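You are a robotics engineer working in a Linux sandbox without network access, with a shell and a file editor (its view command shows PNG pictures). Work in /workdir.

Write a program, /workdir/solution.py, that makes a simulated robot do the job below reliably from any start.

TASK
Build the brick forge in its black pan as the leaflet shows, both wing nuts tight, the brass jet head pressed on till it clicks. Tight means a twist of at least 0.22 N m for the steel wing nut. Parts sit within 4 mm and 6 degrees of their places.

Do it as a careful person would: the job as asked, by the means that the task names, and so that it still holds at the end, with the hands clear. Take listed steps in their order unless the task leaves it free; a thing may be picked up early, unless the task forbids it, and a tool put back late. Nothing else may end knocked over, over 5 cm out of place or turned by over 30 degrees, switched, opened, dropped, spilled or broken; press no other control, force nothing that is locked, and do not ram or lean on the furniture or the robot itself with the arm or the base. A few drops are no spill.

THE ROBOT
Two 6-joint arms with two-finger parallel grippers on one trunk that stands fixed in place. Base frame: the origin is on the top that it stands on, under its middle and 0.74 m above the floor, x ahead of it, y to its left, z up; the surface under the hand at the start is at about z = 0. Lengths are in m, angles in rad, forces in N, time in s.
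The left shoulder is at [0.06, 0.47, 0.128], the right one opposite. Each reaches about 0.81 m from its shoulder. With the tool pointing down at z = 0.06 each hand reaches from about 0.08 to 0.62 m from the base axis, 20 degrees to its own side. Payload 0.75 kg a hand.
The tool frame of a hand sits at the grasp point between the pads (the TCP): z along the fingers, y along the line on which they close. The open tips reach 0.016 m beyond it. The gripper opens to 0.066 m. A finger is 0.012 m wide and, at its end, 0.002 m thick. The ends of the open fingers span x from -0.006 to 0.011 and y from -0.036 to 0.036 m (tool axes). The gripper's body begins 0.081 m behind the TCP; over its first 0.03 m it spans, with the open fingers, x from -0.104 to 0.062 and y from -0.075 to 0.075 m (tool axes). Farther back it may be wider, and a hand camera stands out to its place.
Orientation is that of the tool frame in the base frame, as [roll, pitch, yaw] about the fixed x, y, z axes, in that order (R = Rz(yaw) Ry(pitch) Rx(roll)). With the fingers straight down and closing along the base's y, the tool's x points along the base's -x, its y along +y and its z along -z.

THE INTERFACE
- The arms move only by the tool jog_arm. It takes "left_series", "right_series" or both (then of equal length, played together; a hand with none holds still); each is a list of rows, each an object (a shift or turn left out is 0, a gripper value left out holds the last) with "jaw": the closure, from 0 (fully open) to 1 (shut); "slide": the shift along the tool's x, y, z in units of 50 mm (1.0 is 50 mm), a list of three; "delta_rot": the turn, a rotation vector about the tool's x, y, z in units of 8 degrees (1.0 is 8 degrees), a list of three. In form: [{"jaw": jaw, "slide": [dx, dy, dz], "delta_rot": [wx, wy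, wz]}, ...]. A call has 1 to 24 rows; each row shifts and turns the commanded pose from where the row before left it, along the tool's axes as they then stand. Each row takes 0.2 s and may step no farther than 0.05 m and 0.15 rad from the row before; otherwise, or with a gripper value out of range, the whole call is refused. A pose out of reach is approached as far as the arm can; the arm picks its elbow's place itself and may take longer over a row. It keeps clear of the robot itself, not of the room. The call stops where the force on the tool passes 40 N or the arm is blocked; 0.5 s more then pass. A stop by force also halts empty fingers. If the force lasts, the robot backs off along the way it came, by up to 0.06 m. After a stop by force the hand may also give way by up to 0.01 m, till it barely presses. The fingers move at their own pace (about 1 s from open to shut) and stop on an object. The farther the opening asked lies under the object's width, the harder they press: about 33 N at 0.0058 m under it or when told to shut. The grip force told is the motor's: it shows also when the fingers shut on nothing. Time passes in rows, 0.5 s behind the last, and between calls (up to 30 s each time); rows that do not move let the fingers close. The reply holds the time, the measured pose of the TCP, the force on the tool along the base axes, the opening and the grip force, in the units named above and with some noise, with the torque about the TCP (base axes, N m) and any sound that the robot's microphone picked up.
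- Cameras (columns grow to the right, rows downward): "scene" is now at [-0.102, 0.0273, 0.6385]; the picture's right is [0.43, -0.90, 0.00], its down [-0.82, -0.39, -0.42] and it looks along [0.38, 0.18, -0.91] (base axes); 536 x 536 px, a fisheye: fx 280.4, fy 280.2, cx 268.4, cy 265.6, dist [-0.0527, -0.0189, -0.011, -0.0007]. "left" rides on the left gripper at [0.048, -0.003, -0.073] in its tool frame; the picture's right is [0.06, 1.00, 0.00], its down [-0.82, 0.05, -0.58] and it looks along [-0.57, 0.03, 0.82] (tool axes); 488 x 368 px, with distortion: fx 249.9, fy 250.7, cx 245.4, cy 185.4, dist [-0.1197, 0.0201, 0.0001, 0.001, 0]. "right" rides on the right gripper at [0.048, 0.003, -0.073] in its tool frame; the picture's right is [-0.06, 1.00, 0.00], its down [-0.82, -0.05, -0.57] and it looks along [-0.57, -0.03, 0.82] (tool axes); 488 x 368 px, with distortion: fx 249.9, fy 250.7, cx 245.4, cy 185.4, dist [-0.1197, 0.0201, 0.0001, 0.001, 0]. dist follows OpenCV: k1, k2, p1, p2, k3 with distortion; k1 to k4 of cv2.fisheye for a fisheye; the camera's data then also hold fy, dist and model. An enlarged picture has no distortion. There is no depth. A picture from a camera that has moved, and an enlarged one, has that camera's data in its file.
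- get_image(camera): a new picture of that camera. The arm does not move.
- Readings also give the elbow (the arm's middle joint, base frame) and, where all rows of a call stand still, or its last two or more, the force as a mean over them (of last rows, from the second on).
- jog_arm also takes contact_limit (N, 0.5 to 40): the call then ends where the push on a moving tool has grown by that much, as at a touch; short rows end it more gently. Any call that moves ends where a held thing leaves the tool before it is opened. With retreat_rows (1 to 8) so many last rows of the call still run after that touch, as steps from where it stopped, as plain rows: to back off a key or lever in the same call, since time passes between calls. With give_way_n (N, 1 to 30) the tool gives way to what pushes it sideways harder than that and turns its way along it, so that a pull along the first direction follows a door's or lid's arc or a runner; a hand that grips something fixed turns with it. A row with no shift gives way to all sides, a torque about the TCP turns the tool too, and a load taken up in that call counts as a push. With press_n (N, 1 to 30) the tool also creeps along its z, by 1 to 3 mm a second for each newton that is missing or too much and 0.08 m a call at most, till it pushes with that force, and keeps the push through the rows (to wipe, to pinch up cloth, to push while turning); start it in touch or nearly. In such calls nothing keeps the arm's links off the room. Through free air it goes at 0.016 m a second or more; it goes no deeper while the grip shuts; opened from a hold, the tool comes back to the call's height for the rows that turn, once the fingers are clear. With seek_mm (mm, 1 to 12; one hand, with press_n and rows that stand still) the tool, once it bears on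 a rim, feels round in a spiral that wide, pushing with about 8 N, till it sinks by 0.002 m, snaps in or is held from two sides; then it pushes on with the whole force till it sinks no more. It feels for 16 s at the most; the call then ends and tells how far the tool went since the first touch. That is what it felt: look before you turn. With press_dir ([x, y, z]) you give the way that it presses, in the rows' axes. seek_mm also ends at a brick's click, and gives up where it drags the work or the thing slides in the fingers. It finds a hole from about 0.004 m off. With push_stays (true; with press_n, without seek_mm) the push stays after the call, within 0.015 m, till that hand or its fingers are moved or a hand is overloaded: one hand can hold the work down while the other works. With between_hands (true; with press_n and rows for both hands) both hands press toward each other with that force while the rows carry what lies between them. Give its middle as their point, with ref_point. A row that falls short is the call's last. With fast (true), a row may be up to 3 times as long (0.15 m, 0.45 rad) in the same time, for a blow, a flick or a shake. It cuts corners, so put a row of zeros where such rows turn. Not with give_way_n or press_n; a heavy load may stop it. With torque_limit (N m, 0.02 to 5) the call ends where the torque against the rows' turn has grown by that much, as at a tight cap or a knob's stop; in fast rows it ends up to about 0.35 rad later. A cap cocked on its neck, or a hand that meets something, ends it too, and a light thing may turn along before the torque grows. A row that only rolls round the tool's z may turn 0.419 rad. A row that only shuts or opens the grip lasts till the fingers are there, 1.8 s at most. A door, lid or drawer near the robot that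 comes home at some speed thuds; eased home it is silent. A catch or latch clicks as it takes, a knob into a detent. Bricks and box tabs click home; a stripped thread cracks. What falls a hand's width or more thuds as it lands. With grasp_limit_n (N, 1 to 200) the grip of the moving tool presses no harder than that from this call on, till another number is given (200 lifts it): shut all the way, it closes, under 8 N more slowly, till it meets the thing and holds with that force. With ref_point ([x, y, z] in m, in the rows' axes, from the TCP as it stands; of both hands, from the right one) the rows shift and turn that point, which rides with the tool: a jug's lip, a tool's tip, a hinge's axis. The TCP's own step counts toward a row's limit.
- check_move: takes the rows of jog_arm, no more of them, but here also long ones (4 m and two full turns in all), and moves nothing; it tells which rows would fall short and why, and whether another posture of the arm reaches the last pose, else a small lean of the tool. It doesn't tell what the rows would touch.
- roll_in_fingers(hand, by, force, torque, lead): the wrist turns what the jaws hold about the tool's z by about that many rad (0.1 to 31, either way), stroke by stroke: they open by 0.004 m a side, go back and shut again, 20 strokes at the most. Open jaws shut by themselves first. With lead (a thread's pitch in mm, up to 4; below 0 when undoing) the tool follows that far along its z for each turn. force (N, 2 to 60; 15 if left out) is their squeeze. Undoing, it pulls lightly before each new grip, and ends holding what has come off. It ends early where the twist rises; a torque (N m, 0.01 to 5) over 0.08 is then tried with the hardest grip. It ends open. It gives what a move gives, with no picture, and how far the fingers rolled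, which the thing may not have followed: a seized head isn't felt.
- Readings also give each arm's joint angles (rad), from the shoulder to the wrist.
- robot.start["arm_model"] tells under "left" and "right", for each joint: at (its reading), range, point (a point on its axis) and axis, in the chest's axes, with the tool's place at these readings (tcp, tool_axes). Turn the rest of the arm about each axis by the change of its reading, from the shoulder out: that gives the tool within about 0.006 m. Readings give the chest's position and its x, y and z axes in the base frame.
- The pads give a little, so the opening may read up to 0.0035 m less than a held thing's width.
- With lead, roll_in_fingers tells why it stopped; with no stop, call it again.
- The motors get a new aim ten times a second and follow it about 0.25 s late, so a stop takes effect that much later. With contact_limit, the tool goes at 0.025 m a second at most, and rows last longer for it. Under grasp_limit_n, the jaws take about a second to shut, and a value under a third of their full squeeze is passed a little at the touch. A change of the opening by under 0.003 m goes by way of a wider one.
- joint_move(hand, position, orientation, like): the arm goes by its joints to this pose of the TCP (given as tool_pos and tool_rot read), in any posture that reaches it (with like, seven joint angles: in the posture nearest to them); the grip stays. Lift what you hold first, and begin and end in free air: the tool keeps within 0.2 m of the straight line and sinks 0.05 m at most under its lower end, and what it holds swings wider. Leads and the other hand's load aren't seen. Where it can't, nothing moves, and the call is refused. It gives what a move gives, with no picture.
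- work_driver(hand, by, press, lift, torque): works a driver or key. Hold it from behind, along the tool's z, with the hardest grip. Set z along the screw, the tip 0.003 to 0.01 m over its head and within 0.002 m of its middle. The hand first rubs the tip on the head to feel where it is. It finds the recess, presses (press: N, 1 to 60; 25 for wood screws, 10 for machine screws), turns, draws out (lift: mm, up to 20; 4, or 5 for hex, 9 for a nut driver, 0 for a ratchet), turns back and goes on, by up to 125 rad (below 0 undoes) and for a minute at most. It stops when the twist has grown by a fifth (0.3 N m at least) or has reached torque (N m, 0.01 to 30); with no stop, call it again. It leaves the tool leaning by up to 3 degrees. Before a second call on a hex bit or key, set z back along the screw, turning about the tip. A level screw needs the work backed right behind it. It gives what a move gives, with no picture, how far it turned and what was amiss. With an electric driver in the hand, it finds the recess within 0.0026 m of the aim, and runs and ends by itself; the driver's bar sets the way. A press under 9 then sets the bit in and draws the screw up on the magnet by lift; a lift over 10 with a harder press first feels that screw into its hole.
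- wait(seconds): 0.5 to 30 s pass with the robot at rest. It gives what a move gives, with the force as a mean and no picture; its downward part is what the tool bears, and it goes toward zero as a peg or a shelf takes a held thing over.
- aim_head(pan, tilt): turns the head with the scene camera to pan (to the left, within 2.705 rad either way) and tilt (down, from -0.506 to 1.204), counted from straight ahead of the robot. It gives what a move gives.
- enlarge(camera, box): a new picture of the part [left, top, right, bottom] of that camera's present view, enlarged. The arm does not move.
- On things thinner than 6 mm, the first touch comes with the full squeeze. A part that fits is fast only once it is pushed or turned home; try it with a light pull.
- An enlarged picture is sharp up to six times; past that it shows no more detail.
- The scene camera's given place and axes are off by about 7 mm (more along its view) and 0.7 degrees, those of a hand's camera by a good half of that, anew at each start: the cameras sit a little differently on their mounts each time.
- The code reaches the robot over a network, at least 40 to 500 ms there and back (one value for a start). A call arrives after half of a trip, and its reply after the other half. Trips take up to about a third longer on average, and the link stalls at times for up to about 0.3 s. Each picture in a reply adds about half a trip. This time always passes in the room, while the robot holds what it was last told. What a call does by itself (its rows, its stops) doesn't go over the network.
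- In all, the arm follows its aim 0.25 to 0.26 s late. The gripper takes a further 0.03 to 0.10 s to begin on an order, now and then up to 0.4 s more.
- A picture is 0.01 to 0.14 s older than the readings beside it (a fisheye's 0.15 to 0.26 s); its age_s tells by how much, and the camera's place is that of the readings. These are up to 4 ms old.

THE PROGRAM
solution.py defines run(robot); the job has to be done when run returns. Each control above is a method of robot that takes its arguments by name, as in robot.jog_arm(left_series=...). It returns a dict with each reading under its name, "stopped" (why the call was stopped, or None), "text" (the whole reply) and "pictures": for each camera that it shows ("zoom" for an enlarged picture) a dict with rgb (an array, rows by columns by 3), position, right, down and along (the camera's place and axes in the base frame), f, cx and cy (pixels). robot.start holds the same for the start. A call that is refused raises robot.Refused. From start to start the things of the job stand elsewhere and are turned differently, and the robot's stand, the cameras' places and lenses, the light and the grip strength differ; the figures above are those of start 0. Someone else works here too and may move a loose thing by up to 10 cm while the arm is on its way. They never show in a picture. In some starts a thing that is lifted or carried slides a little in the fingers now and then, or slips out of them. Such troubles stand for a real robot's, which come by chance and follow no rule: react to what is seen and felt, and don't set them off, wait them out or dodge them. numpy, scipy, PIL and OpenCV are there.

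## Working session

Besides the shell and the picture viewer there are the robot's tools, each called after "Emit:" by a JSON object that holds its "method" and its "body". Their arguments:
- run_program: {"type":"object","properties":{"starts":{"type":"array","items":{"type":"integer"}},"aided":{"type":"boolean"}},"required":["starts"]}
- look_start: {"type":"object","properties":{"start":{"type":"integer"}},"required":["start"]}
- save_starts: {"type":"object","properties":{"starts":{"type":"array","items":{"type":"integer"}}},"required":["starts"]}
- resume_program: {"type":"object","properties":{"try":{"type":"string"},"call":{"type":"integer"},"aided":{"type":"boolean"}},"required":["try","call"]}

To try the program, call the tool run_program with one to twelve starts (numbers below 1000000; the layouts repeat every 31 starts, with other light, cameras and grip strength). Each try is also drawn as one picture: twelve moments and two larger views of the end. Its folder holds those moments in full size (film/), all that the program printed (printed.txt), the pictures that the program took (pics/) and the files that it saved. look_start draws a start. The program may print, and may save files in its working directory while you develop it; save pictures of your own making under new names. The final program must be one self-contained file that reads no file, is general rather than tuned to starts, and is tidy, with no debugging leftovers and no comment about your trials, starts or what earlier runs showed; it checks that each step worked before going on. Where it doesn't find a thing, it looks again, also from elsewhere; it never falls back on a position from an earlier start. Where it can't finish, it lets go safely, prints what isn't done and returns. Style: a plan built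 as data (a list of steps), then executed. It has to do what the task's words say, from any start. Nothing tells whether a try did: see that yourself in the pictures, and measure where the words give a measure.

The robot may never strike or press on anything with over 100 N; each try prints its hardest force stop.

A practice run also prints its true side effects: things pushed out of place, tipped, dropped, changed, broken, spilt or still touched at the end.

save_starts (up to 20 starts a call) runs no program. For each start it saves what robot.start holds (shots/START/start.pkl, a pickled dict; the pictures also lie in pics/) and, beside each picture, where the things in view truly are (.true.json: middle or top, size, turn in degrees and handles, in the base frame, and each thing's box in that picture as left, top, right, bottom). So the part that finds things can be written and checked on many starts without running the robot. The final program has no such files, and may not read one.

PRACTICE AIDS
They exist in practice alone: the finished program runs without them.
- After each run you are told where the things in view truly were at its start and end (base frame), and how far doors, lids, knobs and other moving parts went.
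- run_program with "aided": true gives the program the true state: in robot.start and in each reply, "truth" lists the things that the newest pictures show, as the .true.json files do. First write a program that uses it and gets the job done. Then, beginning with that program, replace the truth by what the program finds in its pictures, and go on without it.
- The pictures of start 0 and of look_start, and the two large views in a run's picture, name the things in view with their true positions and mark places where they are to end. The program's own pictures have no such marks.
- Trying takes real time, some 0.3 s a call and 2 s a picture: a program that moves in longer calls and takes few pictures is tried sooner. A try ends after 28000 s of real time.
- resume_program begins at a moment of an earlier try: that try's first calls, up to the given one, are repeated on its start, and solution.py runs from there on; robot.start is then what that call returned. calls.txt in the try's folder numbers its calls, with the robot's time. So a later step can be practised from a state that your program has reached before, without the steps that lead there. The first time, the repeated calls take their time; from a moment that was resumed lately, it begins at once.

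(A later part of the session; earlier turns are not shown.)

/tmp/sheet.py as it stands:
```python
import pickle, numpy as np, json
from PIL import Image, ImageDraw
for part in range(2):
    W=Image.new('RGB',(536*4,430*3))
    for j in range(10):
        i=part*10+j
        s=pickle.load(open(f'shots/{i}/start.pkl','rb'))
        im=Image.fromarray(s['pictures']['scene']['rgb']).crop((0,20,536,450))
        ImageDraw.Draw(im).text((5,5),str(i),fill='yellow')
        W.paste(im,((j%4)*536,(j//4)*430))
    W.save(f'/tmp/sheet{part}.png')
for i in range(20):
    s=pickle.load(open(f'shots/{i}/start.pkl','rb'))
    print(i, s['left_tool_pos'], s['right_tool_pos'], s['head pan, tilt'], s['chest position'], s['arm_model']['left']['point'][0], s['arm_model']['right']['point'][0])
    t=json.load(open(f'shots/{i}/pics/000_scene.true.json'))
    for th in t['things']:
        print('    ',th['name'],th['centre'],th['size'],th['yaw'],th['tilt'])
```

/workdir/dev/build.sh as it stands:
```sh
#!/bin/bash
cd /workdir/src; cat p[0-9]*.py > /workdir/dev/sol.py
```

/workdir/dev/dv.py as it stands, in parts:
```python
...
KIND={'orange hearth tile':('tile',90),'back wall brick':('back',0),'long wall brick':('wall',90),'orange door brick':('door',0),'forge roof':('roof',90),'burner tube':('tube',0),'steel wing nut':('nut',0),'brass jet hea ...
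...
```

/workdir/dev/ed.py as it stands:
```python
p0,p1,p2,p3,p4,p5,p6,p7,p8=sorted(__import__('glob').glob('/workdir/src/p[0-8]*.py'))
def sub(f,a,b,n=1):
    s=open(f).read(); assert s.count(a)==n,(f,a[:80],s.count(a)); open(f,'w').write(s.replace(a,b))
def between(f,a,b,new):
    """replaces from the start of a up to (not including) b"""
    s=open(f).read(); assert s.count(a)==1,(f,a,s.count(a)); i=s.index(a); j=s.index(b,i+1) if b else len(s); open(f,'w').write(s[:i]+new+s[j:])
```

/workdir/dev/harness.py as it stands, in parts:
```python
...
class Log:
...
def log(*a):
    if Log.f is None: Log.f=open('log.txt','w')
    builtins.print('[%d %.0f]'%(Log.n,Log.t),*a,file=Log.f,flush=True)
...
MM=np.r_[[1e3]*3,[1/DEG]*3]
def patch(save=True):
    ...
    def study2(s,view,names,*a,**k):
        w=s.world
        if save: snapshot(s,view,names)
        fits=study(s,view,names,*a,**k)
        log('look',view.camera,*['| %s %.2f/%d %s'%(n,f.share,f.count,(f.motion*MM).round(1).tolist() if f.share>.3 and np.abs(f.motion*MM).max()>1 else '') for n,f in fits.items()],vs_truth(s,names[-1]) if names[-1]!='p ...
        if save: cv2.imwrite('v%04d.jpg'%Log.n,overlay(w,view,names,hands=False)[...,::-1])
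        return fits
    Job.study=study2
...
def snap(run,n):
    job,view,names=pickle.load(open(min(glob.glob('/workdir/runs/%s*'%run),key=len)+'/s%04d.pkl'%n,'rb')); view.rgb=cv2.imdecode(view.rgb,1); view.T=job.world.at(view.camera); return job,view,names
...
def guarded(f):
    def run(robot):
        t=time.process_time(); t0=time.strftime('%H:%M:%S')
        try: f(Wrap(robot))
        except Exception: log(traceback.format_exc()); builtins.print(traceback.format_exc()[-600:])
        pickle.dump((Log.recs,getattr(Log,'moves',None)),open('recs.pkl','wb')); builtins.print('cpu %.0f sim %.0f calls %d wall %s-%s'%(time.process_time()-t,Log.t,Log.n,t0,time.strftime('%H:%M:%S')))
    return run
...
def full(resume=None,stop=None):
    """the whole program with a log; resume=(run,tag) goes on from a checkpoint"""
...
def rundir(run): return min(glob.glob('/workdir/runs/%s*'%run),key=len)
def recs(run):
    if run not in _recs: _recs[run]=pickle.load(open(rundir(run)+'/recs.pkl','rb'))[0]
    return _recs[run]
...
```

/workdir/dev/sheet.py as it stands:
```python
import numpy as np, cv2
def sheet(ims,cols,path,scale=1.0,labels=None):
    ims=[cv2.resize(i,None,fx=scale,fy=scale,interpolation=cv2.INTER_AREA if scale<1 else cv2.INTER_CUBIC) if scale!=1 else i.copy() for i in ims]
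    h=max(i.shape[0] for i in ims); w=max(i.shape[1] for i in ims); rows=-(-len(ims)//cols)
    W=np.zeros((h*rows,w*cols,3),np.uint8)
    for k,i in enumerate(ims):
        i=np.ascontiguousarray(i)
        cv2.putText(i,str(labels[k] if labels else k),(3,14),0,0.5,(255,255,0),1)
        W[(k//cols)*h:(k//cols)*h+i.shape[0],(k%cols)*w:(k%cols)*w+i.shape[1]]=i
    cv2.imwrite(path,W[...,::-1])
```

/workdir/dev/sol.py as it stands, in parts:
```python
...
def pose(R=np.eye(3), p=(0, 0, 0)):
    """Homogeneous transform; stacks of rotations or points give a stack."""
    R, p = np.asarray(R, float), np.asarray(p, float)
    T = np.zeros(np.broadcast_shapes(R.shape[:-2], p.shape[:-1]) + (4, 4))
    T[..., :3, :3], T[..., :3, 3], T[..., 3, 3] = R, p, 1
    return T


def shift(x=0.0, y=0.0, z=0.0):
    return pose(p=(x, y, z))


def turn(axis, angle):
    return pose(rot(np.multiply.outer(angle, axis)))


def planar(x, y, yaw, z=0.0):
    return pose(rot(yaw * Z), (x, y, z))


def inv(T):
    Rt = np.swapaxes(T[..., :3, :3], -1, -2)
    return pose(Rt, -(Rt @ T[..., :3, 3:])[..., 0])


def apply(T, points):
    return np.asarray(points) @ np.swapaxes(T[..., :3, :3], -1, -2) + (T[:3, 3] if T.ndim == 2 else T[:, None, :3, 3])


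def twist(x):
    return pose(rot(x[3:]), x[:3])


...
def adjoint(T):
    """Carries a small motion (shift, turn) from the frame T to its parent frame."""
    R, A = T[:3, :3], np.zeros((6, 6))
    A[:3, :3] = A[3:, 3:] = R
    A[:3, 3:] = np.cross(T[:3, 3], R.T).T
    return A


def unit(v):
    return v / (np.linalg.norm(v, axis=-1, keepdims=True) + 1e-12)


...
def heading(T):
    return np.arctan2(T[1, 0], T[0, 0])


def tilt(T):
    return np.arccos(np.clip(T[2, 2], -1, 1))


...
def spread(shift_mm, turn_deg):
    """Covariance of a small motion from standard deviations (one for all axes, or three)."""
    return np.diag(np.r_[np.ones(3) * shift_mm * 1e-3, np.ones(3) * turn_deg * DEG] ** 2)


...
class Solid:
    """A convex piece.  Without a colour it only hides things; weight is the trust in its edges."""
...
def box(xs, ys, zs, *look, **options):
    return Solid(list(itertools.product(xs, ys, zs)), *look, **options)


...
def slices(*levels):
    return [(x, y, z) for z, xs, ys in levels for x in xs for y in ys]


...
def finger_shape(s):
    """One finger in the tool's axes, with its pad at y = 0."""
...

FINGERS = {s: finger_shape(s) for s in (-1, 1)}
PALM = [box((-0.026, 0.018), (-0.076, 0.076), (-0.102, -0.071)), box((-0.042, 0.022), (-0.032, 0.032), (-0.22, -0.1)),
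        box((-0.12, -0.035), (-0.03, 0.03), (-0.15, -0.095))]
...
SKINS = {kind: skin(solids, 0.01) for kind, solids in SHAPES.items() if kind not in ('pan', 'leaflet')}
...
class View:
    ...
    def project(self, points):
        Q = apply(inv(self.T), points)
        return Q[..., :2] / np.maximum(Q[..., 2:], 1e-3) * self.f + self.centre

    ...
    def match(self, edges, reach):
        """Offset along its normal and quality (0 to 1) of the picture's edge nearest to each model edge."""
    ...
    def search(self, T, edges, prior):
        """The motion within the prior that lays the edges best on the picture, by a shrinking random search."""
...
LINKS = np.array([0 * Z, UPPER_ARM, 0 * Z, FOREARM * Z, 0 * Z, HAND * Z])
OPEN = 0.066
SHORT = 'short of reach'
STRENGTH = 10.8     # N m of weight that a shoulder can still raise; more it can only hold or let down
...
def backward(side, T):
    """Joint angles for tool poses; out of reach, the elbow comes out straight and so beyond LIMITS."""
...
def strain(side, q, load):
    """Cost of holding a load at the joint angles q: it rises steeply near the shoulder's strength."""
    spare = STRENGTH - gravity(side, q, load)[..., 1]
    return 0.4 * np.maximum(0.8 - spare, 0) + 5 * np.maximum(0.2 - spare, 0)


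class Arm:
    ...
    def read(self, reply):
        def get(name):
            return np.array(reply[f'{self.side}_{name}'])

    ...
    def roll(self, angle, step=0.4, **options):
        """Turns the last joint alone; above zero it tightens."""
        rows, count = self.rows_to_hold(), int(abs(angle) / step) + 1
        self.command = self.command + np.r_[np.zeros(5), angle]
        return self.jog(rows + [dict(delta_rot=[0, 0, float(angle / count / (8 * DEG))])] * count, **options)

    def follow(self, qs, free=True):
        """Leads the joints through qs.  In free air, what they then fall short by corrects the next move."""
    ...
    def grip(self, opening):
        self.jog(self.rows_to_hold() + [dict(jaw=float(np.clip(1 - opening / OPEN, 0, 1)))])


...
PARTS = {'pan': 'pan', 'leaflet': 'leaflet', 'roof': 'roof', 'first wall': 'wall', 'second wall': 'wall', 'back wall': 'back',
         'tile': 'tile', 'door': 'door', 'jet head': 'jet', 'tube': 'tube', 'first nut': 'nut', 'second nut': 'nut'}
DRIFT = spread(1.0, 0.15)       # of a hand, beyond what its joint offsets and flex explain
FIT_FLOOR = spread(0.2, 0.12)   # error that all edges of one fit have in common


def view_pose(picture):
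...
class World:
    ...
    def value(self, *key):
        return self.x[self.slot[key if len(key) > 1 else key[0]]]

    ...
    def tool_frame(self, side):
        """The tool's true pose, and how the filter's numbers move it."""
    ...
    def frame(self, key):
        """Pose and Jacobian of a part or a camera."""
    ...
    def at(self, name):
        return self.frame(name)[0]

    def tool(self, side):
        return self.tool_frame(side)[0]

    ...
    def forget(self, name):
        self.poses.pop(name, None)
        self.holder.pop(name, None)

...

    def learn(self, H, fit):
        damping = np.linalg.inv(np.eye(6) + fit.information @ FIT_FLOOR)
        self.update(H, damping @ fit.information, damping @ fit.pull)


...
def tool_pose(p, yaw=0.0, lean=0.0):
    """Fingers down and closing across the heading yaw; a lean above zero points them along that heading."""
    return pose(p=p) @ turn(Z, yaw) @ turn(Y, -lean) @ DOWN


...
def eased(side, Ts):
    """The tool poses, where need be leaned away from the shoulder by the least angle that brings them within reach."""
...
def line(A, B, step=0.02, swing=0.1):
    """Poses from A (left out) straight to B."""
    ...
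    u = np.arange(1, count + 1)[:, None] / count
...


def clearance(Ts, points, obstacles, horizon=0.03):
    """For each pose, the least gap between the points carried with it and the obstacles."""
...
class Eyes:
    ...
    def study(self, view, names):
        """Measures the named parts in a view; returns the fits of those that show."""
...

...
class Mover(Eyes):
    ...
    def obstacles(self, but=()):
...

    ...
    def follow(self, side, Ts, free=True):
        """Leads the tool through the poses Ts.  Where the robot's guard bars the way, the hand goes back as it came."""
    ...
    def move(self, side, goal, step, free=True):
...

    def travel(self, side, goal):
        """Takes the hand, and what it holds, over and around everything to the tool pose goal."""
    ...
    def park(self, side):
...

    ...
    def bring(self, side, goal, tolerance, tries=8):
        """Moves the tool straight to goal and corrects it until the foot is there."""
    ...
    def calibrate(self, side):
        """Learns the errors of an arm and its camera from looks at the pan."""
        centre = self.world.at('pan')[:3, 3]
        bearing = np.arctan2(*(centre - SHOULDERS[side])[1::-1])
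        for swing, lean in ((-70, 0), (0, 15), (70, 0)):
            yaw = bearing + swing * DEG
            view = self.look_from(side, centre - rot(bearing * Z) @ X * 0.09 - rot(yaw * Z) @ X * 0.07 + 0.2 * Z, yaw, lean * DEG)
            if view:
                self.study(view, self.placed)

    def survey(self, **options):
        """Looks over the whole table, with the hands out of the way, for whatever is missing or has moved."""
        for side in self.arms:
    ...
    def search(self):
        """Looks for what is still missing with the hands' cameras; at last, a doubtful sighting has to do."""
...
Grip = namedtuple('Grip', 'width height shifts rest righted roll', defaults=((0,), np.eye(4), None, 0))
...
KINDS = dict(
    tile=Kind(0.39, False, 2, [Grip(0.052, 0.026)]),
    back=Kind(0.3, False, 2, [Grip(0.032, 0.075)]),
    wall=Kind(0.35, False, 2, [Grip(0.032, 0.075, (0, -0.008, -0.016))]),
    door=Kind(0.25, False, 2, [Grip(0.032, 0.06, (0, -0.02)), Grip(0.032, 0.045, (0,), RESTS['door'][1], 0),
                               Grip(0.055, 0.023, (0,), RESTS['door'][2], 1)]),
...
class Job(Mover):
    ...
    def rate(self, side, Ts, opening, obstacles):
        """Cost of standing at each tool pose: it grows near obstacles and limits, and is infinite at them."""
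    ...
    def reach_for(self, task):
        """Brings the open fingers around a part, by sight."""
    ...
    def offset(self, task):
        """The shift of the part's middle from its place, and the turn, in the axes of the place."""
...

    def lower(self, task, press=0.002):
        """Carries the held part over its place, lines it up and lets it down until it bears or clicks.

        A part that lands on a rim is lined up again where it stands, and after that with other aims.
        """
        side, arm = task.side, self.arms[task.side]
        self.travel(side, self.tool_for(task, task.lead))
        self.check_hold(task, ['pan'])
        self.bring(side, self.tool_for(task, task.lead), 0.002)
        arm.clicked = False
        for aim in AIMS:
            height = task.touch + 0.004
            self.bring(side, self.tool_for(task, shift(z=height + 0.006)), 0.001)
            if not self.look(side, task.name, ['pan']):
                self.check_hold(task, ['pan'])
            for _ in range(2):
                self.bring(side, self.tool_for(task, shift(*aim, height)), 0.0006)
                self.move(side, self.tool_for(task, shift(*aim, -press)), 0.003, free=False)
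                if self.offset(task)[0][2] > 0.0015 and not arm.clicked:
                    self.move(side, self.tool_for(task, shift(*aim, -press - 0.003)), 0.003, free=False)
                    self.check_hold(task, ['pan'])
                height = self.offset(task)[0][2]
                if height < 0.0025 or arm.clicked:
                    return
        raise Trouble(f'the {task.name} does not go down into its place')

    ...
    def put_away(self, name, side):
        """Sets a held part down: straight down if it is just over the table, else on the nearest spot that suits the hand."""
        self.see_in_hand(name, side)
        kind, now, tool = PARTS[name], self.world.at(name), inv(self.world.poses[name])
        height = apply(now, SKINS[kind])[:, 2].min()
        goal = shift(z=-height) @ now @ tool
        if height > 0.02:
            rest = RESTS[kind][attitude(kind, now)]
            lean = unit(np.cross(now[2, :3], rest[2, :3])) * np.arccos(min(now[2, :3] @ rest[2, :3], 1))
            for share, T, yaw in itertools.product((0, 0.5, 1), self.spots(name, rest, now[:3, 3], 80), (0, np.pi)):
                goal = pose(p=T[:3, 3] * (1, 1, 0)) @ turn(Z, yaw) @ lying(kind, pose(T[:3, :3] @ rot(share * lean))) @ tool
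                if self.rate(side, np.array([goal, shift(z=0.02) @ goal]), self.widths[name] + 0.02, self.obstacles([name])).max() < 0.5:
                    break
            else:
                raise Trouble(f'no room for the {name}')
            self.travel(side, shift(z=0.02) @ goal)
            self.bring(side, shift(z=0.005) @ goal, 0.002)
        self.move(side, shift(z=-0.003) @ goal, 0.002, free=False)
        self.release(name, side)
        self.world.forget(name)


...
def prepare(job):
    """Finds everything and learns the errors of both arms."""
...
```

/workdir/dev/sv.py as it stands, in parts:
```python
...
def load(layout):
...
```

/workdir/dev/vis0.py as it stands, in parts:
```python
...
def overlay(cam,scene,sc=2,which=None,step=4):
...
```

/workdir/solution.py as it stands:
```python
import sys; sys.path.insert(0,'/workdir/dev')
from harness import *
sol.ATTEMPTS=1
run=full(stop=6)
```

View /tmp/a.png

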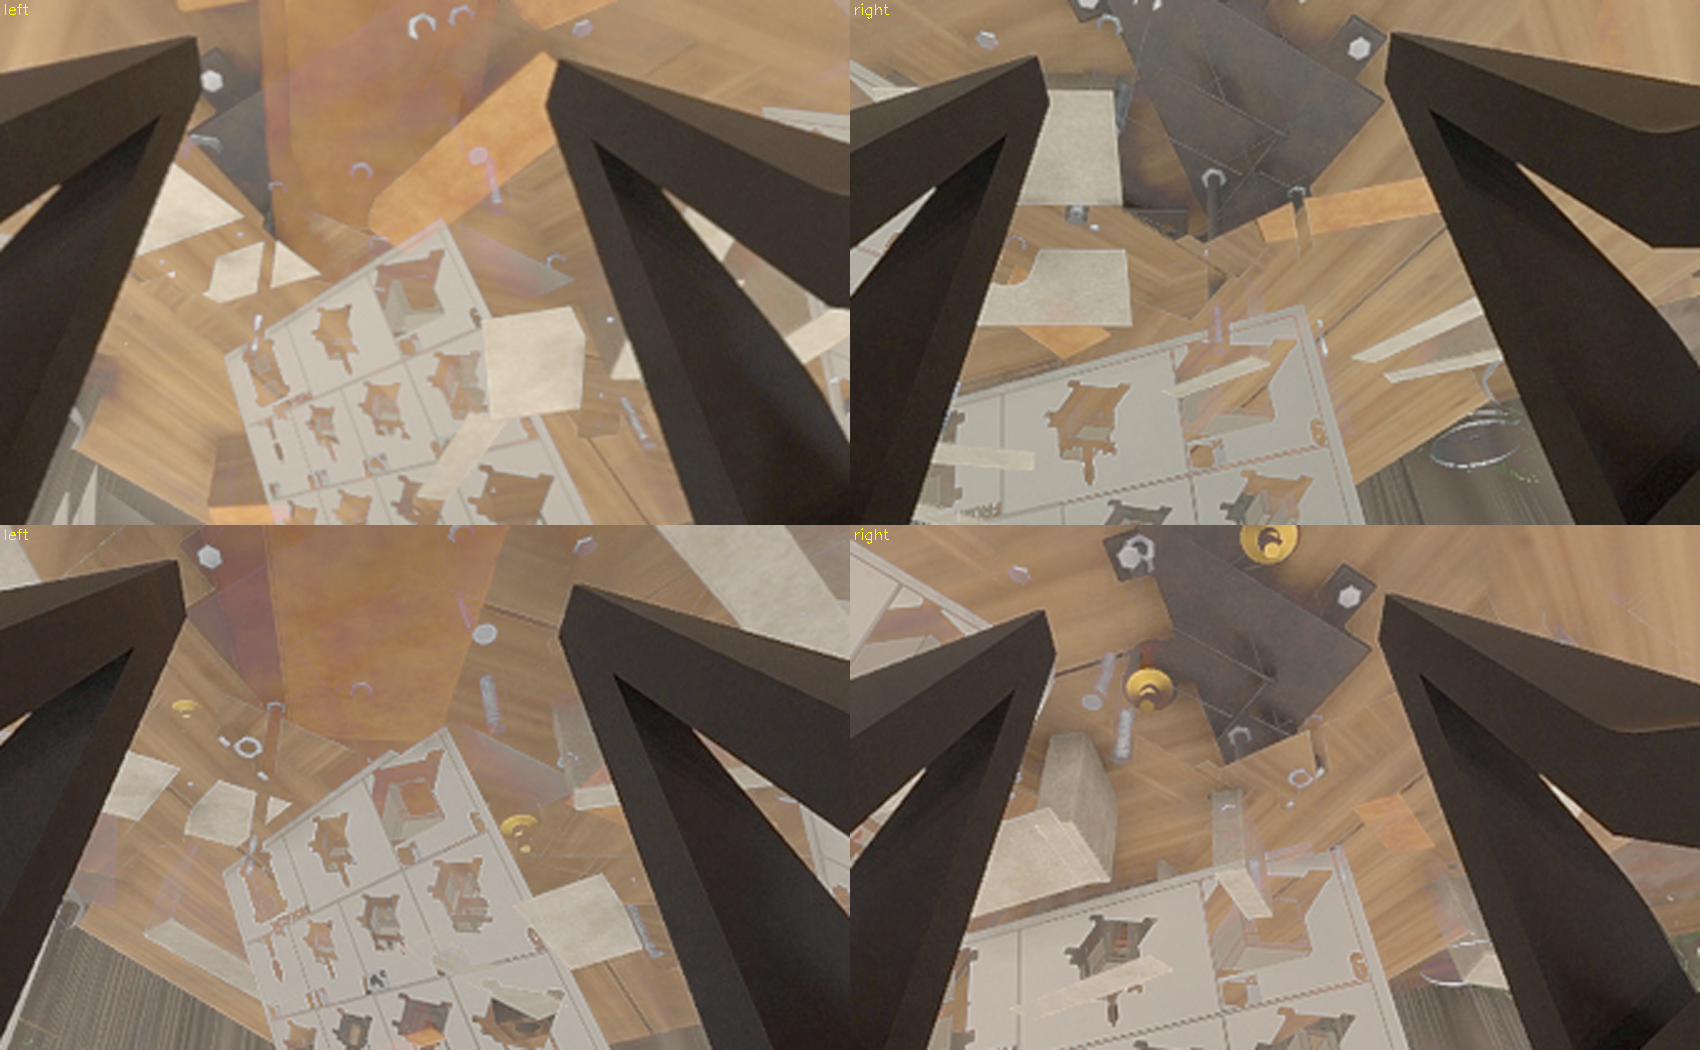

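```bash
cd /workdir/dev; export OMP_NUM_THREADS=1 OPENBLAS_NUM_THREADS=1; cat > t48.py <<'E'
from harness import *
from scipy.optimize import least_squares
out=pickle.load(open('/tmp/fing.pkl','rb'))
def lines(o):
    g=np.max([v.rgb.astype(float).max(2) for v in o['views']],0); v=o['views'][0]; v.T=o['told']
    big=cv2.resize(g,None,fx=4,fy=4,interpolation=cv2.INTER_LINEAR); res=[]
    for s in (-1,1):
        tip=v.project(np.array([.003,s*.033,.016])); inner=v.project(np.array([0,s*.034,-.015]))
        m=(big<72).astype(np.uint8); m=cv2.morphologyEx(m,cv2.MORPH_OPEN,np.ones((5,5)))
        n,lab=cv2.connectedComponents(m); m=(lab==lab[int(inner[1]*4),int(inner[0]*4)]).astype(np.uint8)
        c=max(cv2.findContours(m,cv2.RETR_EXTERNAL,cv2.CHAIN_APPROX_NONE)[0],key=len)[:,0]
        c=(c+.5)/4-.5; c=c[np.linalg.norm(c-tip,axis=1)<48][::8]; res.append(c)
    return res
data=[]
for o in out:
    try: L=lines(o)
    except Exception as e: continue
    if all(35<len(c)<70 for c in L): data.append((o,L))
print(len(data))
def resid(p,o,L,x):
    a,b,c,d,f,zt,t=p; v=o['views'][0]; v.T=o['told']@twist(x); r=[]
    for s,pts in zip((-1,1),L):
        P=v.project(np.array([(d,s*(.033+f),-.01),(b,s*(.033+t),zt),(b,s*.033,zt),(a,s*.033,zt),(c,s*.033,-.01)]))
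        ds=[]
        for i in (0,2,3):
            e=unit(P[i+1]-P[i]); ds.append(((pts-P[i])@np.array([e[1],-e[0]]))*-s)
        r.append(np.max(ds,0))
    return np.concatenate(r)
sig=np.r_[[.0035]*3,[.4*DEG]*3]
p=np.array([-.003,.009,-.015,.015,.014,.016,.001]); X_=np.zeros((len(data),6))
for k,(o,L) in enumerate(data): X_[k]=least_squares(lambda x:np.r_[resid(p,o,L,x),x/sig],X_[k],x_scale=sig,loss='soft_l1').x
for it in range(6):
    A=np.zeros((7,7)); g=np.zeros(7); keep=[]
    for k,(o,L) in enumerate(data):
        X_[k]=least_squares(lambda x:np.r_[resid(p,o,L,x)/1.,x/sig],X_[k],x_scale=sig).x
        r=resid(p,o,L,X_[k]); keep.append(r.std())
        if r.std()>(2 if it<2 else .6): continue
        Jp=np.array([(resid(p+1e-5*e,o,L,X_[k])-r)/1e-5 for e in np.eye(7)]).T; Jx=np.array([(resid(p,o,L,X_[k]+1e-5*e)-r)/1e-5 for e in np.eye(6)]).T
        M=np.linalg.inv(Jx.T@Jx+np.diag(sig**-2)); A+=Jp.T@Jp-Jp.T@Jx@M@Jx.T@Jp; g+=Jp.T@r
    fix=np.diag([0,0,0,0,1e14,0,1e14]); p=p-np.linalg.solve(A+fix,g); print((p*1e3).round(2),np.median(keep),np.sum(np.array(keep)<.6))
ok=np.array(keep)<.6
print('mean',(X_[ok].mean(0)*MM),'std',X_[ok].std(0)*MM)
for key in ('early','x'):
    D=np.array([o[key]-x for (o,L),x,k in zip(data,X_,ok) if k and o[key] is not None and (key=='early' or o['n']>100)])*MM; print(key,'mean',D.mean(0),'std',D.std(0))
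for (o,L),x,k in zip(data,X_,keep):
    if o['run'][:3]=='044': print(o['run'],o['side'],round(k,2),x*MM,o['early']*MM,'tool-frame err',o['told'][:3,:3]@(o['early']-x)[:3]*1e3)
E
python t48.py
```

```text
44
[-4.3   5.17 -7.1  10.03 14.   16.19  1.  ] 2.454472693378341 0
[-1.05  8.62 -5.75 13.98 14.   17.92  1.  ] 0.6551971211058201 15
[-1.01  8.77 -5.53 13.65 14.   16.28  1.  ] 0.24098654828057794 39
[-0.98  8.83 -5.47 13.7  14.   16.25  1.  ] 0.24365292887417317 40
[-1.18  8.64 -5.64 13.46 14.   16.11  1.  ] 0.24288431755368625 40
[-1.08  8.73 -5.55 13.56 14.   16.13  1.  ] 0.24321957978896924 40
mean [-0.3  -0.01  0.37  0.   -0.11 -0.07] std [1.92 2.32 3.53 0.11 0.26 0.27]
early mean [ 0.3  -0.51 -0.58 -0.23  0.13  0.02] std [1.03 2.24 1.88 0.19 0.26 0.27]
x mean [-0.42  0.18 -0.96 -0.15  0.23  0.18] std [0.6  0.63 0.58 0.22 0.3  0.25]
044_start201 left 0.56 [-1.78  1.37  1.31  0.06 -0.59 -0.25] [-1.95 -0.65  1.55 -0.16 -0.1   0.09] tool-frame err [ 1.5  -0.26  1.36]
044_start201 right 0.21 [ 1.58 -0.36  3.23  0.08  0.25 -0.06] [ 1.46  2.14 -0.25 -0.35  0.29 -0.21] tool-frame err [-0.03 -0.12 -4.29]
044_start203 left 0.18 [ 0.66  2.74 -0.92  0.01 -0.21  0.09] [ 1.12  3.26 -1.56 -0.3   0.14 -0.02] tool-frame err [-0.02  0.47 -0.82]
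044_start205 left 0.48 [ 0.07 -0.89  2.37  0.03 -0.27 -0.18] [ 0.05 -5.44  1.49 -0.65 -0.05 -0.35] tool-frame err [ 4.23 -0.27  1.9 ]
044_start205 right 0.21 [-0.12  1.22  2.84  0.02  0.04 -0.09] [ 2.15 -2.86  5.86 -0.47 -0.23  0.02] tool-frame err [1.46 2.36 4.81]
044_start206 left 0.21 [-1.75  3.49 -2.47  0.04 -0.33 -0.83] [-2.41 -4.09  2.49  0.06 -0.39 -0.46] tool-frame err [ 3.29 -0.86  8.43]
044_start206 right 0.18 [-3.1   0.75  2.02  0.08  0.    0.  ] [-1.87  3.19 -1.72 -0.14  0.13 -0.17] tool-frame err [ 0.09  1.23 -4.46]
```

```bash
cd /workdir/dev; export OMP_NUM_THREADS=1 OPENBLAS_NUM_THREADS=1; python - <<'E'
from ed import *
sub(p1,'''FINGERS = {s: finger_shape(s) for s in (-1, 1)}
''','''def tip_shape(s):
    """The exact outline of an open finger's end, and a collar that hides where it is cut off."""
    ys = s * (OPEN / 2 + np.array([(0, 0.001), (0, 0.014), (-0.001, 0.015)]))
    return [Solid(slices((0.016, (-0.0012, 0.0087), ys[0]), (-0.01, (-0.0056, 0.0135), ys[1])), 'finger'),
            box((-0.0066, 0.0145), ys[2], (-0.011, -0.009))]


OPEN = 0.066
FINGERS = {s: finger_shape(s) for s in (-1, 1)}
TIPS = tip_shape(-1) + tip_shape(1)
''')
sub(p3,'OPEN = 0.066\n','')
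sub(p4,'''    def learn(self, H, fit):
        damping = np.linalg.inv(np.eye(6) + fit.information @ FIT_FLOOR)
''','''    def measure_mount(self, view):
        """Learns how a hand's camera sits on its mount from where the open fingers show in its view."""
        (view.T, JC), (T, J) = self.frame(view.camera), self.tool_frame(view.camera)
        H = adjoint(inv(T)) @ (J - JC)
        fit = view.fit(T, TIPS, [], H @ self.P @ H.T + TIP_FLOOR)
        if fit and fit.share > 0.7:
            self.learn(H, fit, TIP_FLOOR)
        return fit

    def learn(self, H, fit, floor=FIT_FLOOR):
        damping = np.linalg.inv(np.eye(6) + fit.information @ floor)
''')
sub(p4,'''have in common
''','''have in common
TIP_FLOOR = spread(0.8, 0.8)
''')
sub(p7,'''            if view:
                self.study(view, self.placed)

    def survey''','''            if view:
                self.world.measure_mount(view)
                self.study(view, self.placed)

    def survey''')
sub(p7,'Grip(0.052, 0.026)','Grip(0.052, 0.0285)')
E
cd ..; bash dev/build.sh; cd dev; cat > t49.py <<'E'
from harness import *
out=pickle.load(open('/tmp/fing.pkl','rb')); D=[]; S=[]
for o in out:
    d=rundir(o['run']); f=sorted(glob.glob(d+'/s0*.pkl'))[0]; job,_,_=snap(o['run'],int(f[-8:-4])); w=job.world; s=o['side']; sh=[]
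    for v in o['views'][:3]:
        fit=w.measure_mount(v); sh.append(round(fit.share,2) if fit else None)
    e=(w.value(s)-o['x'])*MM
    if o['n']>100: D.append(e); S.append(s)
    if min(sh)<.72 or o['n']>100 and np.abs(e[:3]).max()>1.8: print(o['run'],s,sh,e,o['n'])
D=np.array(D); S=np.array(S)
for s in ('left','right'): print(s,D[S==s].mean(0),D[S==s].std(0))
E
python t49.py
```

```text
038_start54 left [np.float64(0.9), np.float64(0.67), np.float64(0.86)] [-0.22  0.82 -0.02  0.32  0.22  0.29] 116
038_start54 right [np.float64(0.77), np.float64(0.63), np.float64(0.73)] [ 0.41  0.13  0.54  0.42 -0.38 -0.06] 116
038_start57 right [np.float64(0.87), np.float64(0.72), np.float64(0.75)] [-0.34  2.19 -0.97  0.24 -0.38  0.16] 157
038_start58 right [np.float64(0.83), np.float64(0.64), np.float64(0.78)] [ 0.61 -0.04 -0.34 -0.1  -0.32 -0.41] 115
039_start133 left [np.float64(0.95), np.float64(0.67), np.float64(0.82)] [ 0.    0.96  0.05  0.34 -0.09 -0.27] 105
039_start133 right [np.float64(0.75), np.float64(0.77), np.float64(0.7)] [ 0.54 -0.37  0.84  0.25 -0.53  0.05] 105
039_start137 left [np.float64(0.93), np.float64(0.71), np.float64(0.85)] [ 0.56  0.14  0.07  0.11 -0.21 -0.51] 108
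039_start84 right [np.float64(0.8), np.float64(0.69), np.float64(0.76)] [-0.03 -0.16  0.02  0.18 -0.02  0.27] 116
039_start88 left [np.float64(0.91), np.float64(0.6), np.float64(0.84)] [ 0.21  0.47 -0.62 -0.2  -0.02  0.19] 127
039_start88 right [np.float64(0.7), np.float64(0.68), np.float64(0.52)] [-2.85 -1.81  9.32  0.38 -0.1  -0.05] 127
039_start91 right [np.float64(0.84), np.float64(0.79), np.float64(0.67)] [-0.79  0.53 -0.2   0.32  0.02  0.11] 94
042_start137 left [np.float64(0.94), np.float64(0.71), np.float64(0.84)] [ 1.62  1.11 -0.43  0.17 -0.27 -0.43] 25
042_start91 right [np.float64(0.81), np.float64(0.79), np.float64(0.66)] [-2.26  2.74 -2.63  0.23 -0.06  0.07] 26
044_start203 right [np.float64(0.92), np.float64(0.65), np.float64(0.77)] [-0.12  1.46 -1.52  0.09 -0.33  0.52] 31
044_start206 right [np.float64(0.74), np.float64(0.67), np.float64(0.76)] [-0.82 -1.93  2.68  0.17 -0.2   0.16] 26
left [ 0.36  0.14  0.13  0.08 -0.1  -0.14] [0.38 0.58 0.49 0.17 0.24 0.21]
right [-0.48  0.06  0.61  0.2  -0.04  0.15] [0.88 0.79 2.3  0.23 0.3  0.24]
```

```bash
cd /workdir/dev; python - <<'E'
from ed import *
sub(p4,'''fit.share > 0.7:
            self.learn(H, fit, TIP_FLOOR)
        return fit
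''','''fit.share > 0.55:
            self.learn(H, fit, TIP_FLOOR)
''')
import cv2,numpy as np
from sheet import sheet
d='/workdir/runs/043_start203/pics/%d_zoom.png'
ims=[]
for n in (279,291,304,322):
    im=cv2.imread(d%n)[...,::-1][90:190,240:380]; ims.append(cv2.resize((255*(im/255.)**.55).astype(np.uint8),None,fx=3,fy=3,interpolation=cv2.INTER_CUBIC))
for n in (280,292,305,323):
    im=cv2.imread(d%n)[...,::-1][60:400,60:480]; ims.append((255*(im/255.)**.7).astype(np.uint8))
sheet(ims,4,'/tmp/a.png',1,list('abcdefgh'))
E
```

```text
(no output)
```

View /tmp/a.png

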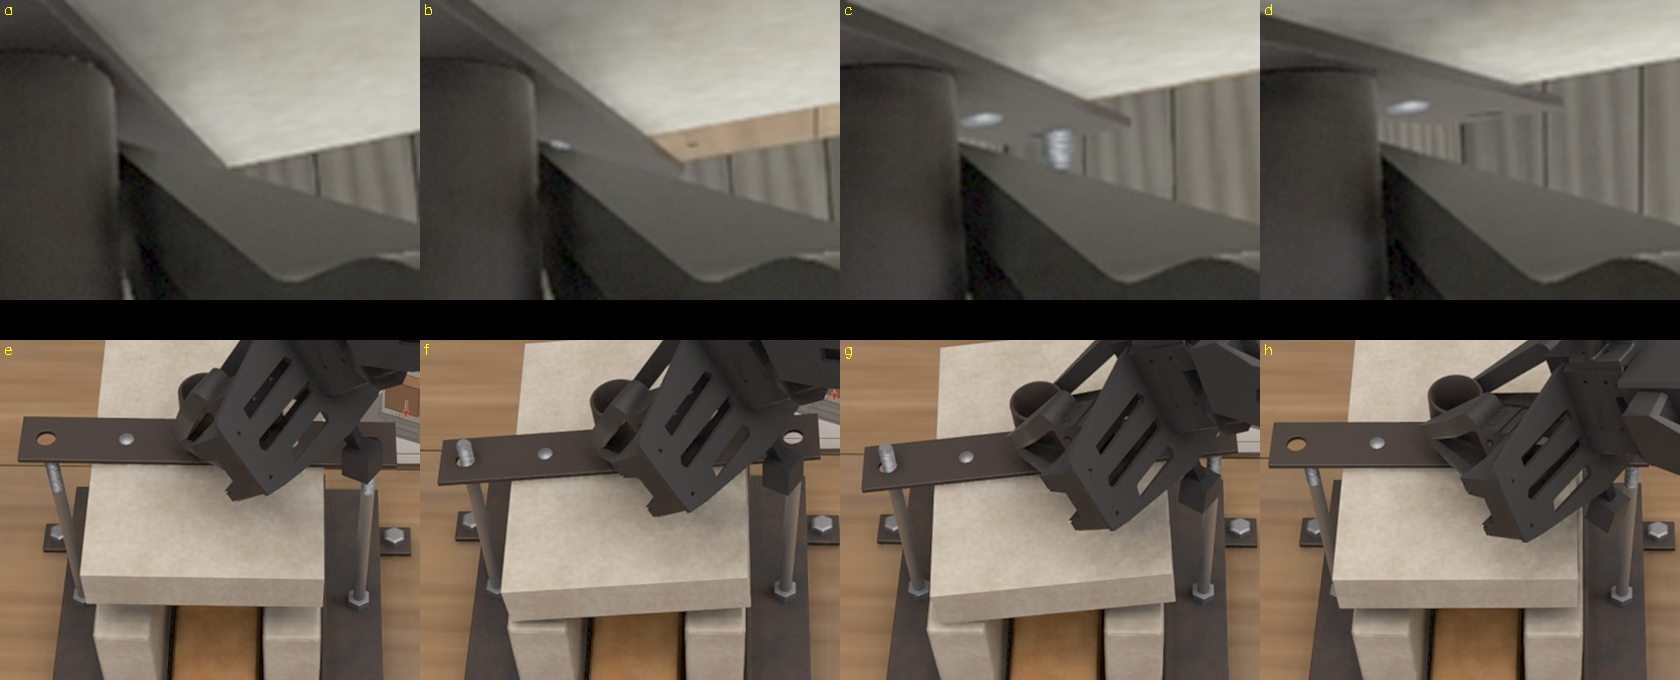

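```bash
cd /workdir/dev; export OMP_NUM_THREADS=1 OPENBLAS_NUM_THREADS=1; python - <<'E'
from ed import *
sub(p7,'''                height = self.offset(task)[0][2]
                if height < 0.0025 or arm.clicked:
                    return
''','''                if self.offset(task)[0][2] < 0.0025 or arm.clicked:
                    return
                points, error = SKINS[PARTS[task.name]], inv(self.world.at(task.base) @ task.place) @ self.world.at(task.name)
                height = min((apply(error, points) - points)[:, 2].max(), task.touch + 0.001)
''')
sub(p7,'''                if self.rate(side, np.array([goal, shift(z=0.02) @ goal]), self.widths[name] + 0.02, self.obstacles([name])).max() < 0.5:
                    break
''','''                costs = self.rate(side, np.array([goal, shift(z=0.02) @ goal]), self.widths[name] + 0.02, self.obstacles([name]))
                if costs.max() + strain(side, backward(side, goal), KINDS[kind].mass) < 0.5:
                    break
''')
E
cd ..; bash dev/build.sh; cd dev; cat > t50.py <<'E'
from harness import *
import re
for d in sorted(glob.glob('/workdir/runs/0[2-4]*')):
    if not os.path.exists(d+'/log.txt') or not os.path.exists(d+'/recs.pkl'): continue
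    L=open(d+'/log.txt').read().split('\n'); pick=None; n0=0
    for ln in L:
        if 'PICK' in ln: pick=ln
        if 'STOPPED' in ln and 'left the tool' in ln and pick:
            n=int(re.match(r'\[(\d+)',ln)[1]); R=recs(os.path.basename(d)); r=[x for x in R if x[0]==n][0]
            side='left' if 'left_series' in r[2] else 'right'
            shut=[x for x in R if x[0]<n and x[1]=='jog_arm' and x[2].get(side+'_series',[{}])[-1].get('jaw')==1]
            if not shut: continue
            shut=shut[-1]; P=np.array([x[3][side+'_tool_pos'] for x in R if shut[0]<=x[0]<=n and side+'_tool_pos' in x[3]])
            name=re.search(r'PICK (?:DRAG )?(.*?) (left|right)',pick)[1]
            tr=[t for x in R if n<x[0]<n+25 for t in x[3].get('truth') or [] if t['name'] in KIND and KIND[t['name']][0]==PARTS[name]]
            t=min(tr[-6:],key=lambda t:np.linalg.norm(np.array(t['centre'][:2])-P[-1,:2])) if tr else {}
            print(os.path.basename(d),name,'dt %.0f way %.2f'%(r[3]['time_s']-shut[3]['time_s'],np.linalg.norm(np.diff(P,axis=0),axis=1).sum()),P[-1],t.get('centre'),t.get('tilt'),t.get('yaw'))
E
python t50.py
```

```text
024_start1 first nut dt 32 way 0.38 [ 0.39 -0.13  0.18] None None None
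024_start2 tile dt 22 way 0.06 [0.36 0.15 0.08] None None None
024_start3 first wall dt 12 way 0.41 [0.35 0.09 0.23] None None None
026_start1 first nut dt 41 way 0.46 [ 0.39 -0.13  0.18] [0.386, -0.139, 0.159] 0 -102.0
026_start15 roof dt 42 way 0.16 [ 0.35 -0.2   0.13] [0.34, -0.207, 0.034] 2 -14.0
026_start5 roof dt 8 way 0.14 [ 0.42 -0.3   0.17] [0.39, -0.329, 0.031] 0 -100.0
026_start8 first wall dt 10 way 0.16 [0.47 0.24 0.14] [0.475, 0.286, 0.043] 0 102.0
027_start10 second nut dt 20 way 0.62 [ 0.21 -0.09  0.04] [0.203, -0.093, 0.013] 0 -88.0
027_start13 door dt 13 way 0.11 [ 0.18 -0.28  0.1 ] [0.136, -0.332, 0.016] 90 -91.0
032_start105 second wall dt 12 way 0.22 [0.3  0.28 0.12] [0.291, 0.332, 0.043] 0 167.0
032_start93 roof dt 23 way 0.01 [0.39 0.01 0.2 ] [0.385, -0.001, 0.144] 0 90.0
032_start95 tile dt 15 way 0.06 [0.34 0.19 0.04] [0.37, 0.149, 0.012] 1 -114.0
032_start95 tile dt 15 way 0.06 [0.34 0.2  0.04] [0.37, 0.15, 0.012] 1 -114.0
032_start95 tile dt 27 way 0.06 [0.33 0.19 0.04] [0.367, 0.154, 0.013] 1 -115.0
038_start52 second nut dt 8 way 0.10 [0.17 0.05 0.1 ] [0.17, 0.06, 0.013] 0 -3.0
038_start60 jet head dt 123 way 0.82 [0.39 0.1  0.26] [0.387, 0.001, 0.248] 0 -96.0
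038_start61 second nut dt 9 way 0.02 [0.36 0.15 0.04] [0.359, 0.148, 0.013] 0 -164.0
039_start133 second wall dt 7 way 0.04 [0.52 0.36 0.11] [0.53, 0.367, 0.043] 0 91.0
039_start137 door dt 15 way 0.17 [ 0.18 -0.13  0.07] [0.189, -0.151, 0.028] 0 17.0
039_start141 jet head dt 8 way 0.14 [ 0.2  -0.05  0.14] [0.208, -0.03, 0.015] 90 26.0
039_start141 door dt 10 way 0.18 [ 0.15 -0.19  0.11] [0.202, -0.203, 0.02] 90 88.0
039_start143 tile dt 5 way 0.02 [0.37 0.15 0.04] [0.364, 0.15, 0.013] 0 79.0
039_start88 door dt 8 way 0.04 [ 0.3  -0.57  0.09] [0.317, -0.545, 0.016] 90 121.0
044_start203 second wall dt 8 way 0.10 [0.12 0.12 0.13] [0.095, 0.168, 0.043] 0 -63.0
```

```bash
cd /workdir/dev; cat > flat1.py <<'E'
from harness import *
def tr(job,name,near):
    ts=[t for t in job.robot.get_image(camera='scene').get('truth',[]) if t['name'] in KIND and KIND[t['name']][0]==PARTS[name]]
    t=min(ts,key=lambda t:np.linalg.norm(np.array(t['centre'])-near)) if ts else None
    return t and (t['centre'],t['tilt'],t['yaw'])
def best_path(job,name,paths,opening):
    out=[]; obs=job.obstacles([name])
    for tag,P in paths:
        for side in job.arms:
            Ts=np.concatenate([eased(side,P[:1]@shift(z=-HOVER)),P[::3],P[-1:]])
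            c=job.rate(side,Ts,opening,obs).max()
            if np.isfinite(c): out.append((c+tag,side,P))
    return min(out,key=lambda r:r[0]) if out else None
def topple(job,names):
    w=job.world; found=[]
    for name in names:
        if name not in w.poses: continue
        for a in (0,np.pi):
            G=w.at(name)@turn(Z,a); obs=job.obstacles([name])
            room=clearance(np.array([G@shift(y=y) for y in np.arange(-.04,.15,.02)]),SKINS[PARTS[name]],obs,.04).min()
            r=best_path(job,name,[(0,line(G@tool_pose(np.array([0,-.03,.088]),y),G@tool_pose(np.array([0,.035,.088]),y),.004)) for y in (0,np.pi)],0)
            if r and room>.005: found.append((r[0]-20*room+np.linalg.norm((G@shift(y=.06))[:2,3]-(.25,.2))*3,name,G,r))
    if not found: return None
    _,name,G,(c,side,P)=min(found,key=lambda r:r[0])
    job.park(OTHER[side]); job.arms[side].grip(0); job.travel(side,P[0]@shift(z=-.04)); job.bring(side,P[0],.003); job.follow(side,P,False); job.move(side,P[-1]@shift(z=-.05),.01); job.arms[side].grip(OPEN)
    w.forget(name); job.survey()
    return name,G
def ground_of(job,name,toward):
    T=job.world.at(name); mid=apply(T,.0425*Z); G=planar(*mid[:2],heading(T))
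    return G if G[:3,1]@toward>0 else G@turn(Z,np.pi)
def contact(th,c,slide):
    piv=np.array([0,.0425,0]); s=slide*np.minimum(th/(20*DEG),1)+.008*th/(90*DEG)
    return apply(turn(X,-th),np.array([[0,-.085,c]]))[:,0]+piv+s[:,None]*Y
def variant(job,name,G,v):
    th=np.r_[np.arange(0,20,1.5),np.arange(20,84,3)]*DEG; paths=[]
    if v==1:
        p=contact(th,.022,.025); p=np.vstack([p[0]-.006*Y,p])
        for yaw in (0,np.pi):
            for lean in (0,20,-20): paths.append((abs(lean)*DEG,pose(p=p)@turn(X,15*DEG)@shift(y=.033)@tool_pose(0*Z,yaw,lean*DEG)@shift(-.004,0,-.016)))
    if v==2:
        p=contact(th,.022,.025); p=np.vstack([p[0]-.006*Y,p])
        for yaw,lean in ((90,25),(-90,-25)): paths.append((0,pose(p=p)@tool_pose(0*Z,yaw*DEG,lean*DEG)@shift(.001 if lean>0 else -.009,0,-.016)))
    if v==3:
        p=contact(th,.016,.008); roll=9*DEG-np.minimum(th,20*DEG)
        p=np.vstack([p[0]-.006*Y,p[0]+.003*Y,p+.003*Y]); roll=np.r_[17*DEG,17*DEG,roll]
        for yaw in (0,np.pi):
            for lean in (0,20,-20): paths.append((abs(lean)*DEG,pose(p=p)@turn(X,roll)@shift(y=.033)@tool_pose(0*Z,yaw,lean*DEG)@shift(-.004,0,-.016)))
    r=best_path(job,name,[(t,G@P) for t,P in paths],OPEN)
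    if not r: return sol.print('variant',v,'no path')
    c,side,P=r; w=job.world; arm=job.arms[side]; L=inv(w.at(name))@P
    job.reach_for(Drag(c,name,side,OPEN,L[0],L)); P=eased(side,w.at(name)@L); near=G[:3,3]; a=tr(job,name,near); w.forget(name)
    if v==3:
        job.follow(side,P[1:3],False); arm.grip(.059); f=arm.force.tolist(),arm.opening; P=P[2:]
    else: f=''
    job.follow(side,P[1:17],False); b=tr(job,name,near); job.follow(side,P[17:],False)
    job.move(side,shift(z=.04)@w.tool(side),.008); arm.grip(OPEN); e=tr(job,name,near)
    sol.print('variant',v,side,a,'mid',b,'end',e,f); job.survey(); return e and e[0][2]>.035
def go(robot):
    job=Job(robot); sol.prepare(job); w=job.world
    k=int(abs(robot.start['right_tool_pos'][0]*7919+robot.start['left_tool_pos'][1]*104729)*1e3); up=True
    for v in np.roll([1,2,3],k%3):
        if up:
            r=topple(job,['first wall','second wall','back wall'])
            if not r: return sol.print('nothing to topple')
            name,G0=r
        if name not in w.poses: return sol.print('not found',name)
        if tilt(w.at(name))<1: return sol.print('not flat',tr(job,name,G0[:3,3]))
        up=variant(job,name,ground_of(job,name,-G0[:3,1]),v)
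full(); run=guarded(go)
E
python - <<'E'
from ed import *
sub('/workdir/dev/harness.py',"        if save: cv2.imwrite('v%04d.jpg'%Log.n,overlay(w,view,names,hands=False)[...,::-1])\n","        if save and names[-1]!='pan': cv2.imwrite('v%04d.jpg'%Log.n,overlay(w,view,names,hands=False)[...,::-1])\n")
sub('/workdir/dev/harness.py',"        except Exception: log(","        except SystemError: pass\n        except Exception: log(")
E
cd ..; printf "import sys; sys.path.insert(0,'/workdir/dev')\nfrom flat1 import run\n" > solution.py; python solution.py; sed -n 1,95p src/p0*.py
```

```text
"""Builds the brick forge in its pan, in the order of the leaflet.

One Kalman filter keeps the poses of all parts together with the errors of the
arms and cameras.  It is fed by fitting edge models of the parts to enlarged
pictures.  The job is the list PLAN; each step is checked before the next one.
Lengths are in m and angles in rad unless a name says otherwise.
"""
import itertools
from collections import namedtuple

import cv2
import numpy as np
from scipy.spatial import ConvexHull
from scipy.spatial.transform import Rotation

cv2.setNumThreads(1)
DEG = np.pi / 180
X, Y, Z = np.eye(3)


class Trouble(Exception):
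    """An attempt did not work; it may be made again."""


# ---------------------------------------------------------------- rigid motions

def rot(vector):
    return Rotation.from_rotvec(np.asarray(vector, float)).as_matrix()


def rotvec(R):
    return Rotation.from_matrix(R).as_rotvec()


def pose(R=np.eye(3), p=(0, 0, 0)):
    """Homogeneous transform; stacks of rotations or points give a stack."""
    R, p = np.asarray(R, float), np.asarray(p, float)
    T = np.zeros(np.broadcast_shapes(R.shape[:-2], p.shape[:-1]) + (4, 4))
    T[..., :3, :3], T[..., :3, 3], T[..., 3, 3] = R, p, 1
    return T


def shift(x=0.0, y=0.0, z=0.0):
    return pose(p=(x, y, z))


def turn(axis, angle):
    return pose(rot(np.multiply.outer(angle, axis)))


def planar(x, y, yaw, z=0.0):
    return pose(rot(yaw * Z), (x, y, z))


def inv(T):
    Rt = np.swapaxes(T[..., :3, :3], -1, -2)
    return pose(Rt, -(Rt @ T[..., :3, 3:])[..., 0])


def apply(T, points):
    return np.asarray(points) @ np.swapaxes(T[..., :3, :3], -1, -2) + (T[:3, 3] if T.ndim == 2 else T[:, None, :3, 3])


def twist(x):
    return pose(rot(x[3:]), x[:3])


def untwist(T):
    return np.r_[T[:3, 3], rotvec(T[:3, :3])]


def adjoint(T):
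    """Carries a small motion (shift, turn) from the frame T to its parent frame."""
    R, A = T[:3, :3], np.zeros((6, 6))
    A[:3, :3] = A[3:, 3:] = R
    A[:3, 3:] = np.cross(T[:3, 3], R.T).T
    return A


def unit(v):
    return v / (np.linalg.norm(v, axis=-1, keepdims=True) + 1e-12)


def wrap(angle, period=2 * np.pi):
    return (angle + period / 2) % period - period / 2


def heading(T):
    return np.arctan2(T[1, 0], T[0, 0])


def tilt(T):
    return np.arccos(np.clip(T[2, 2], -1, 1))
```

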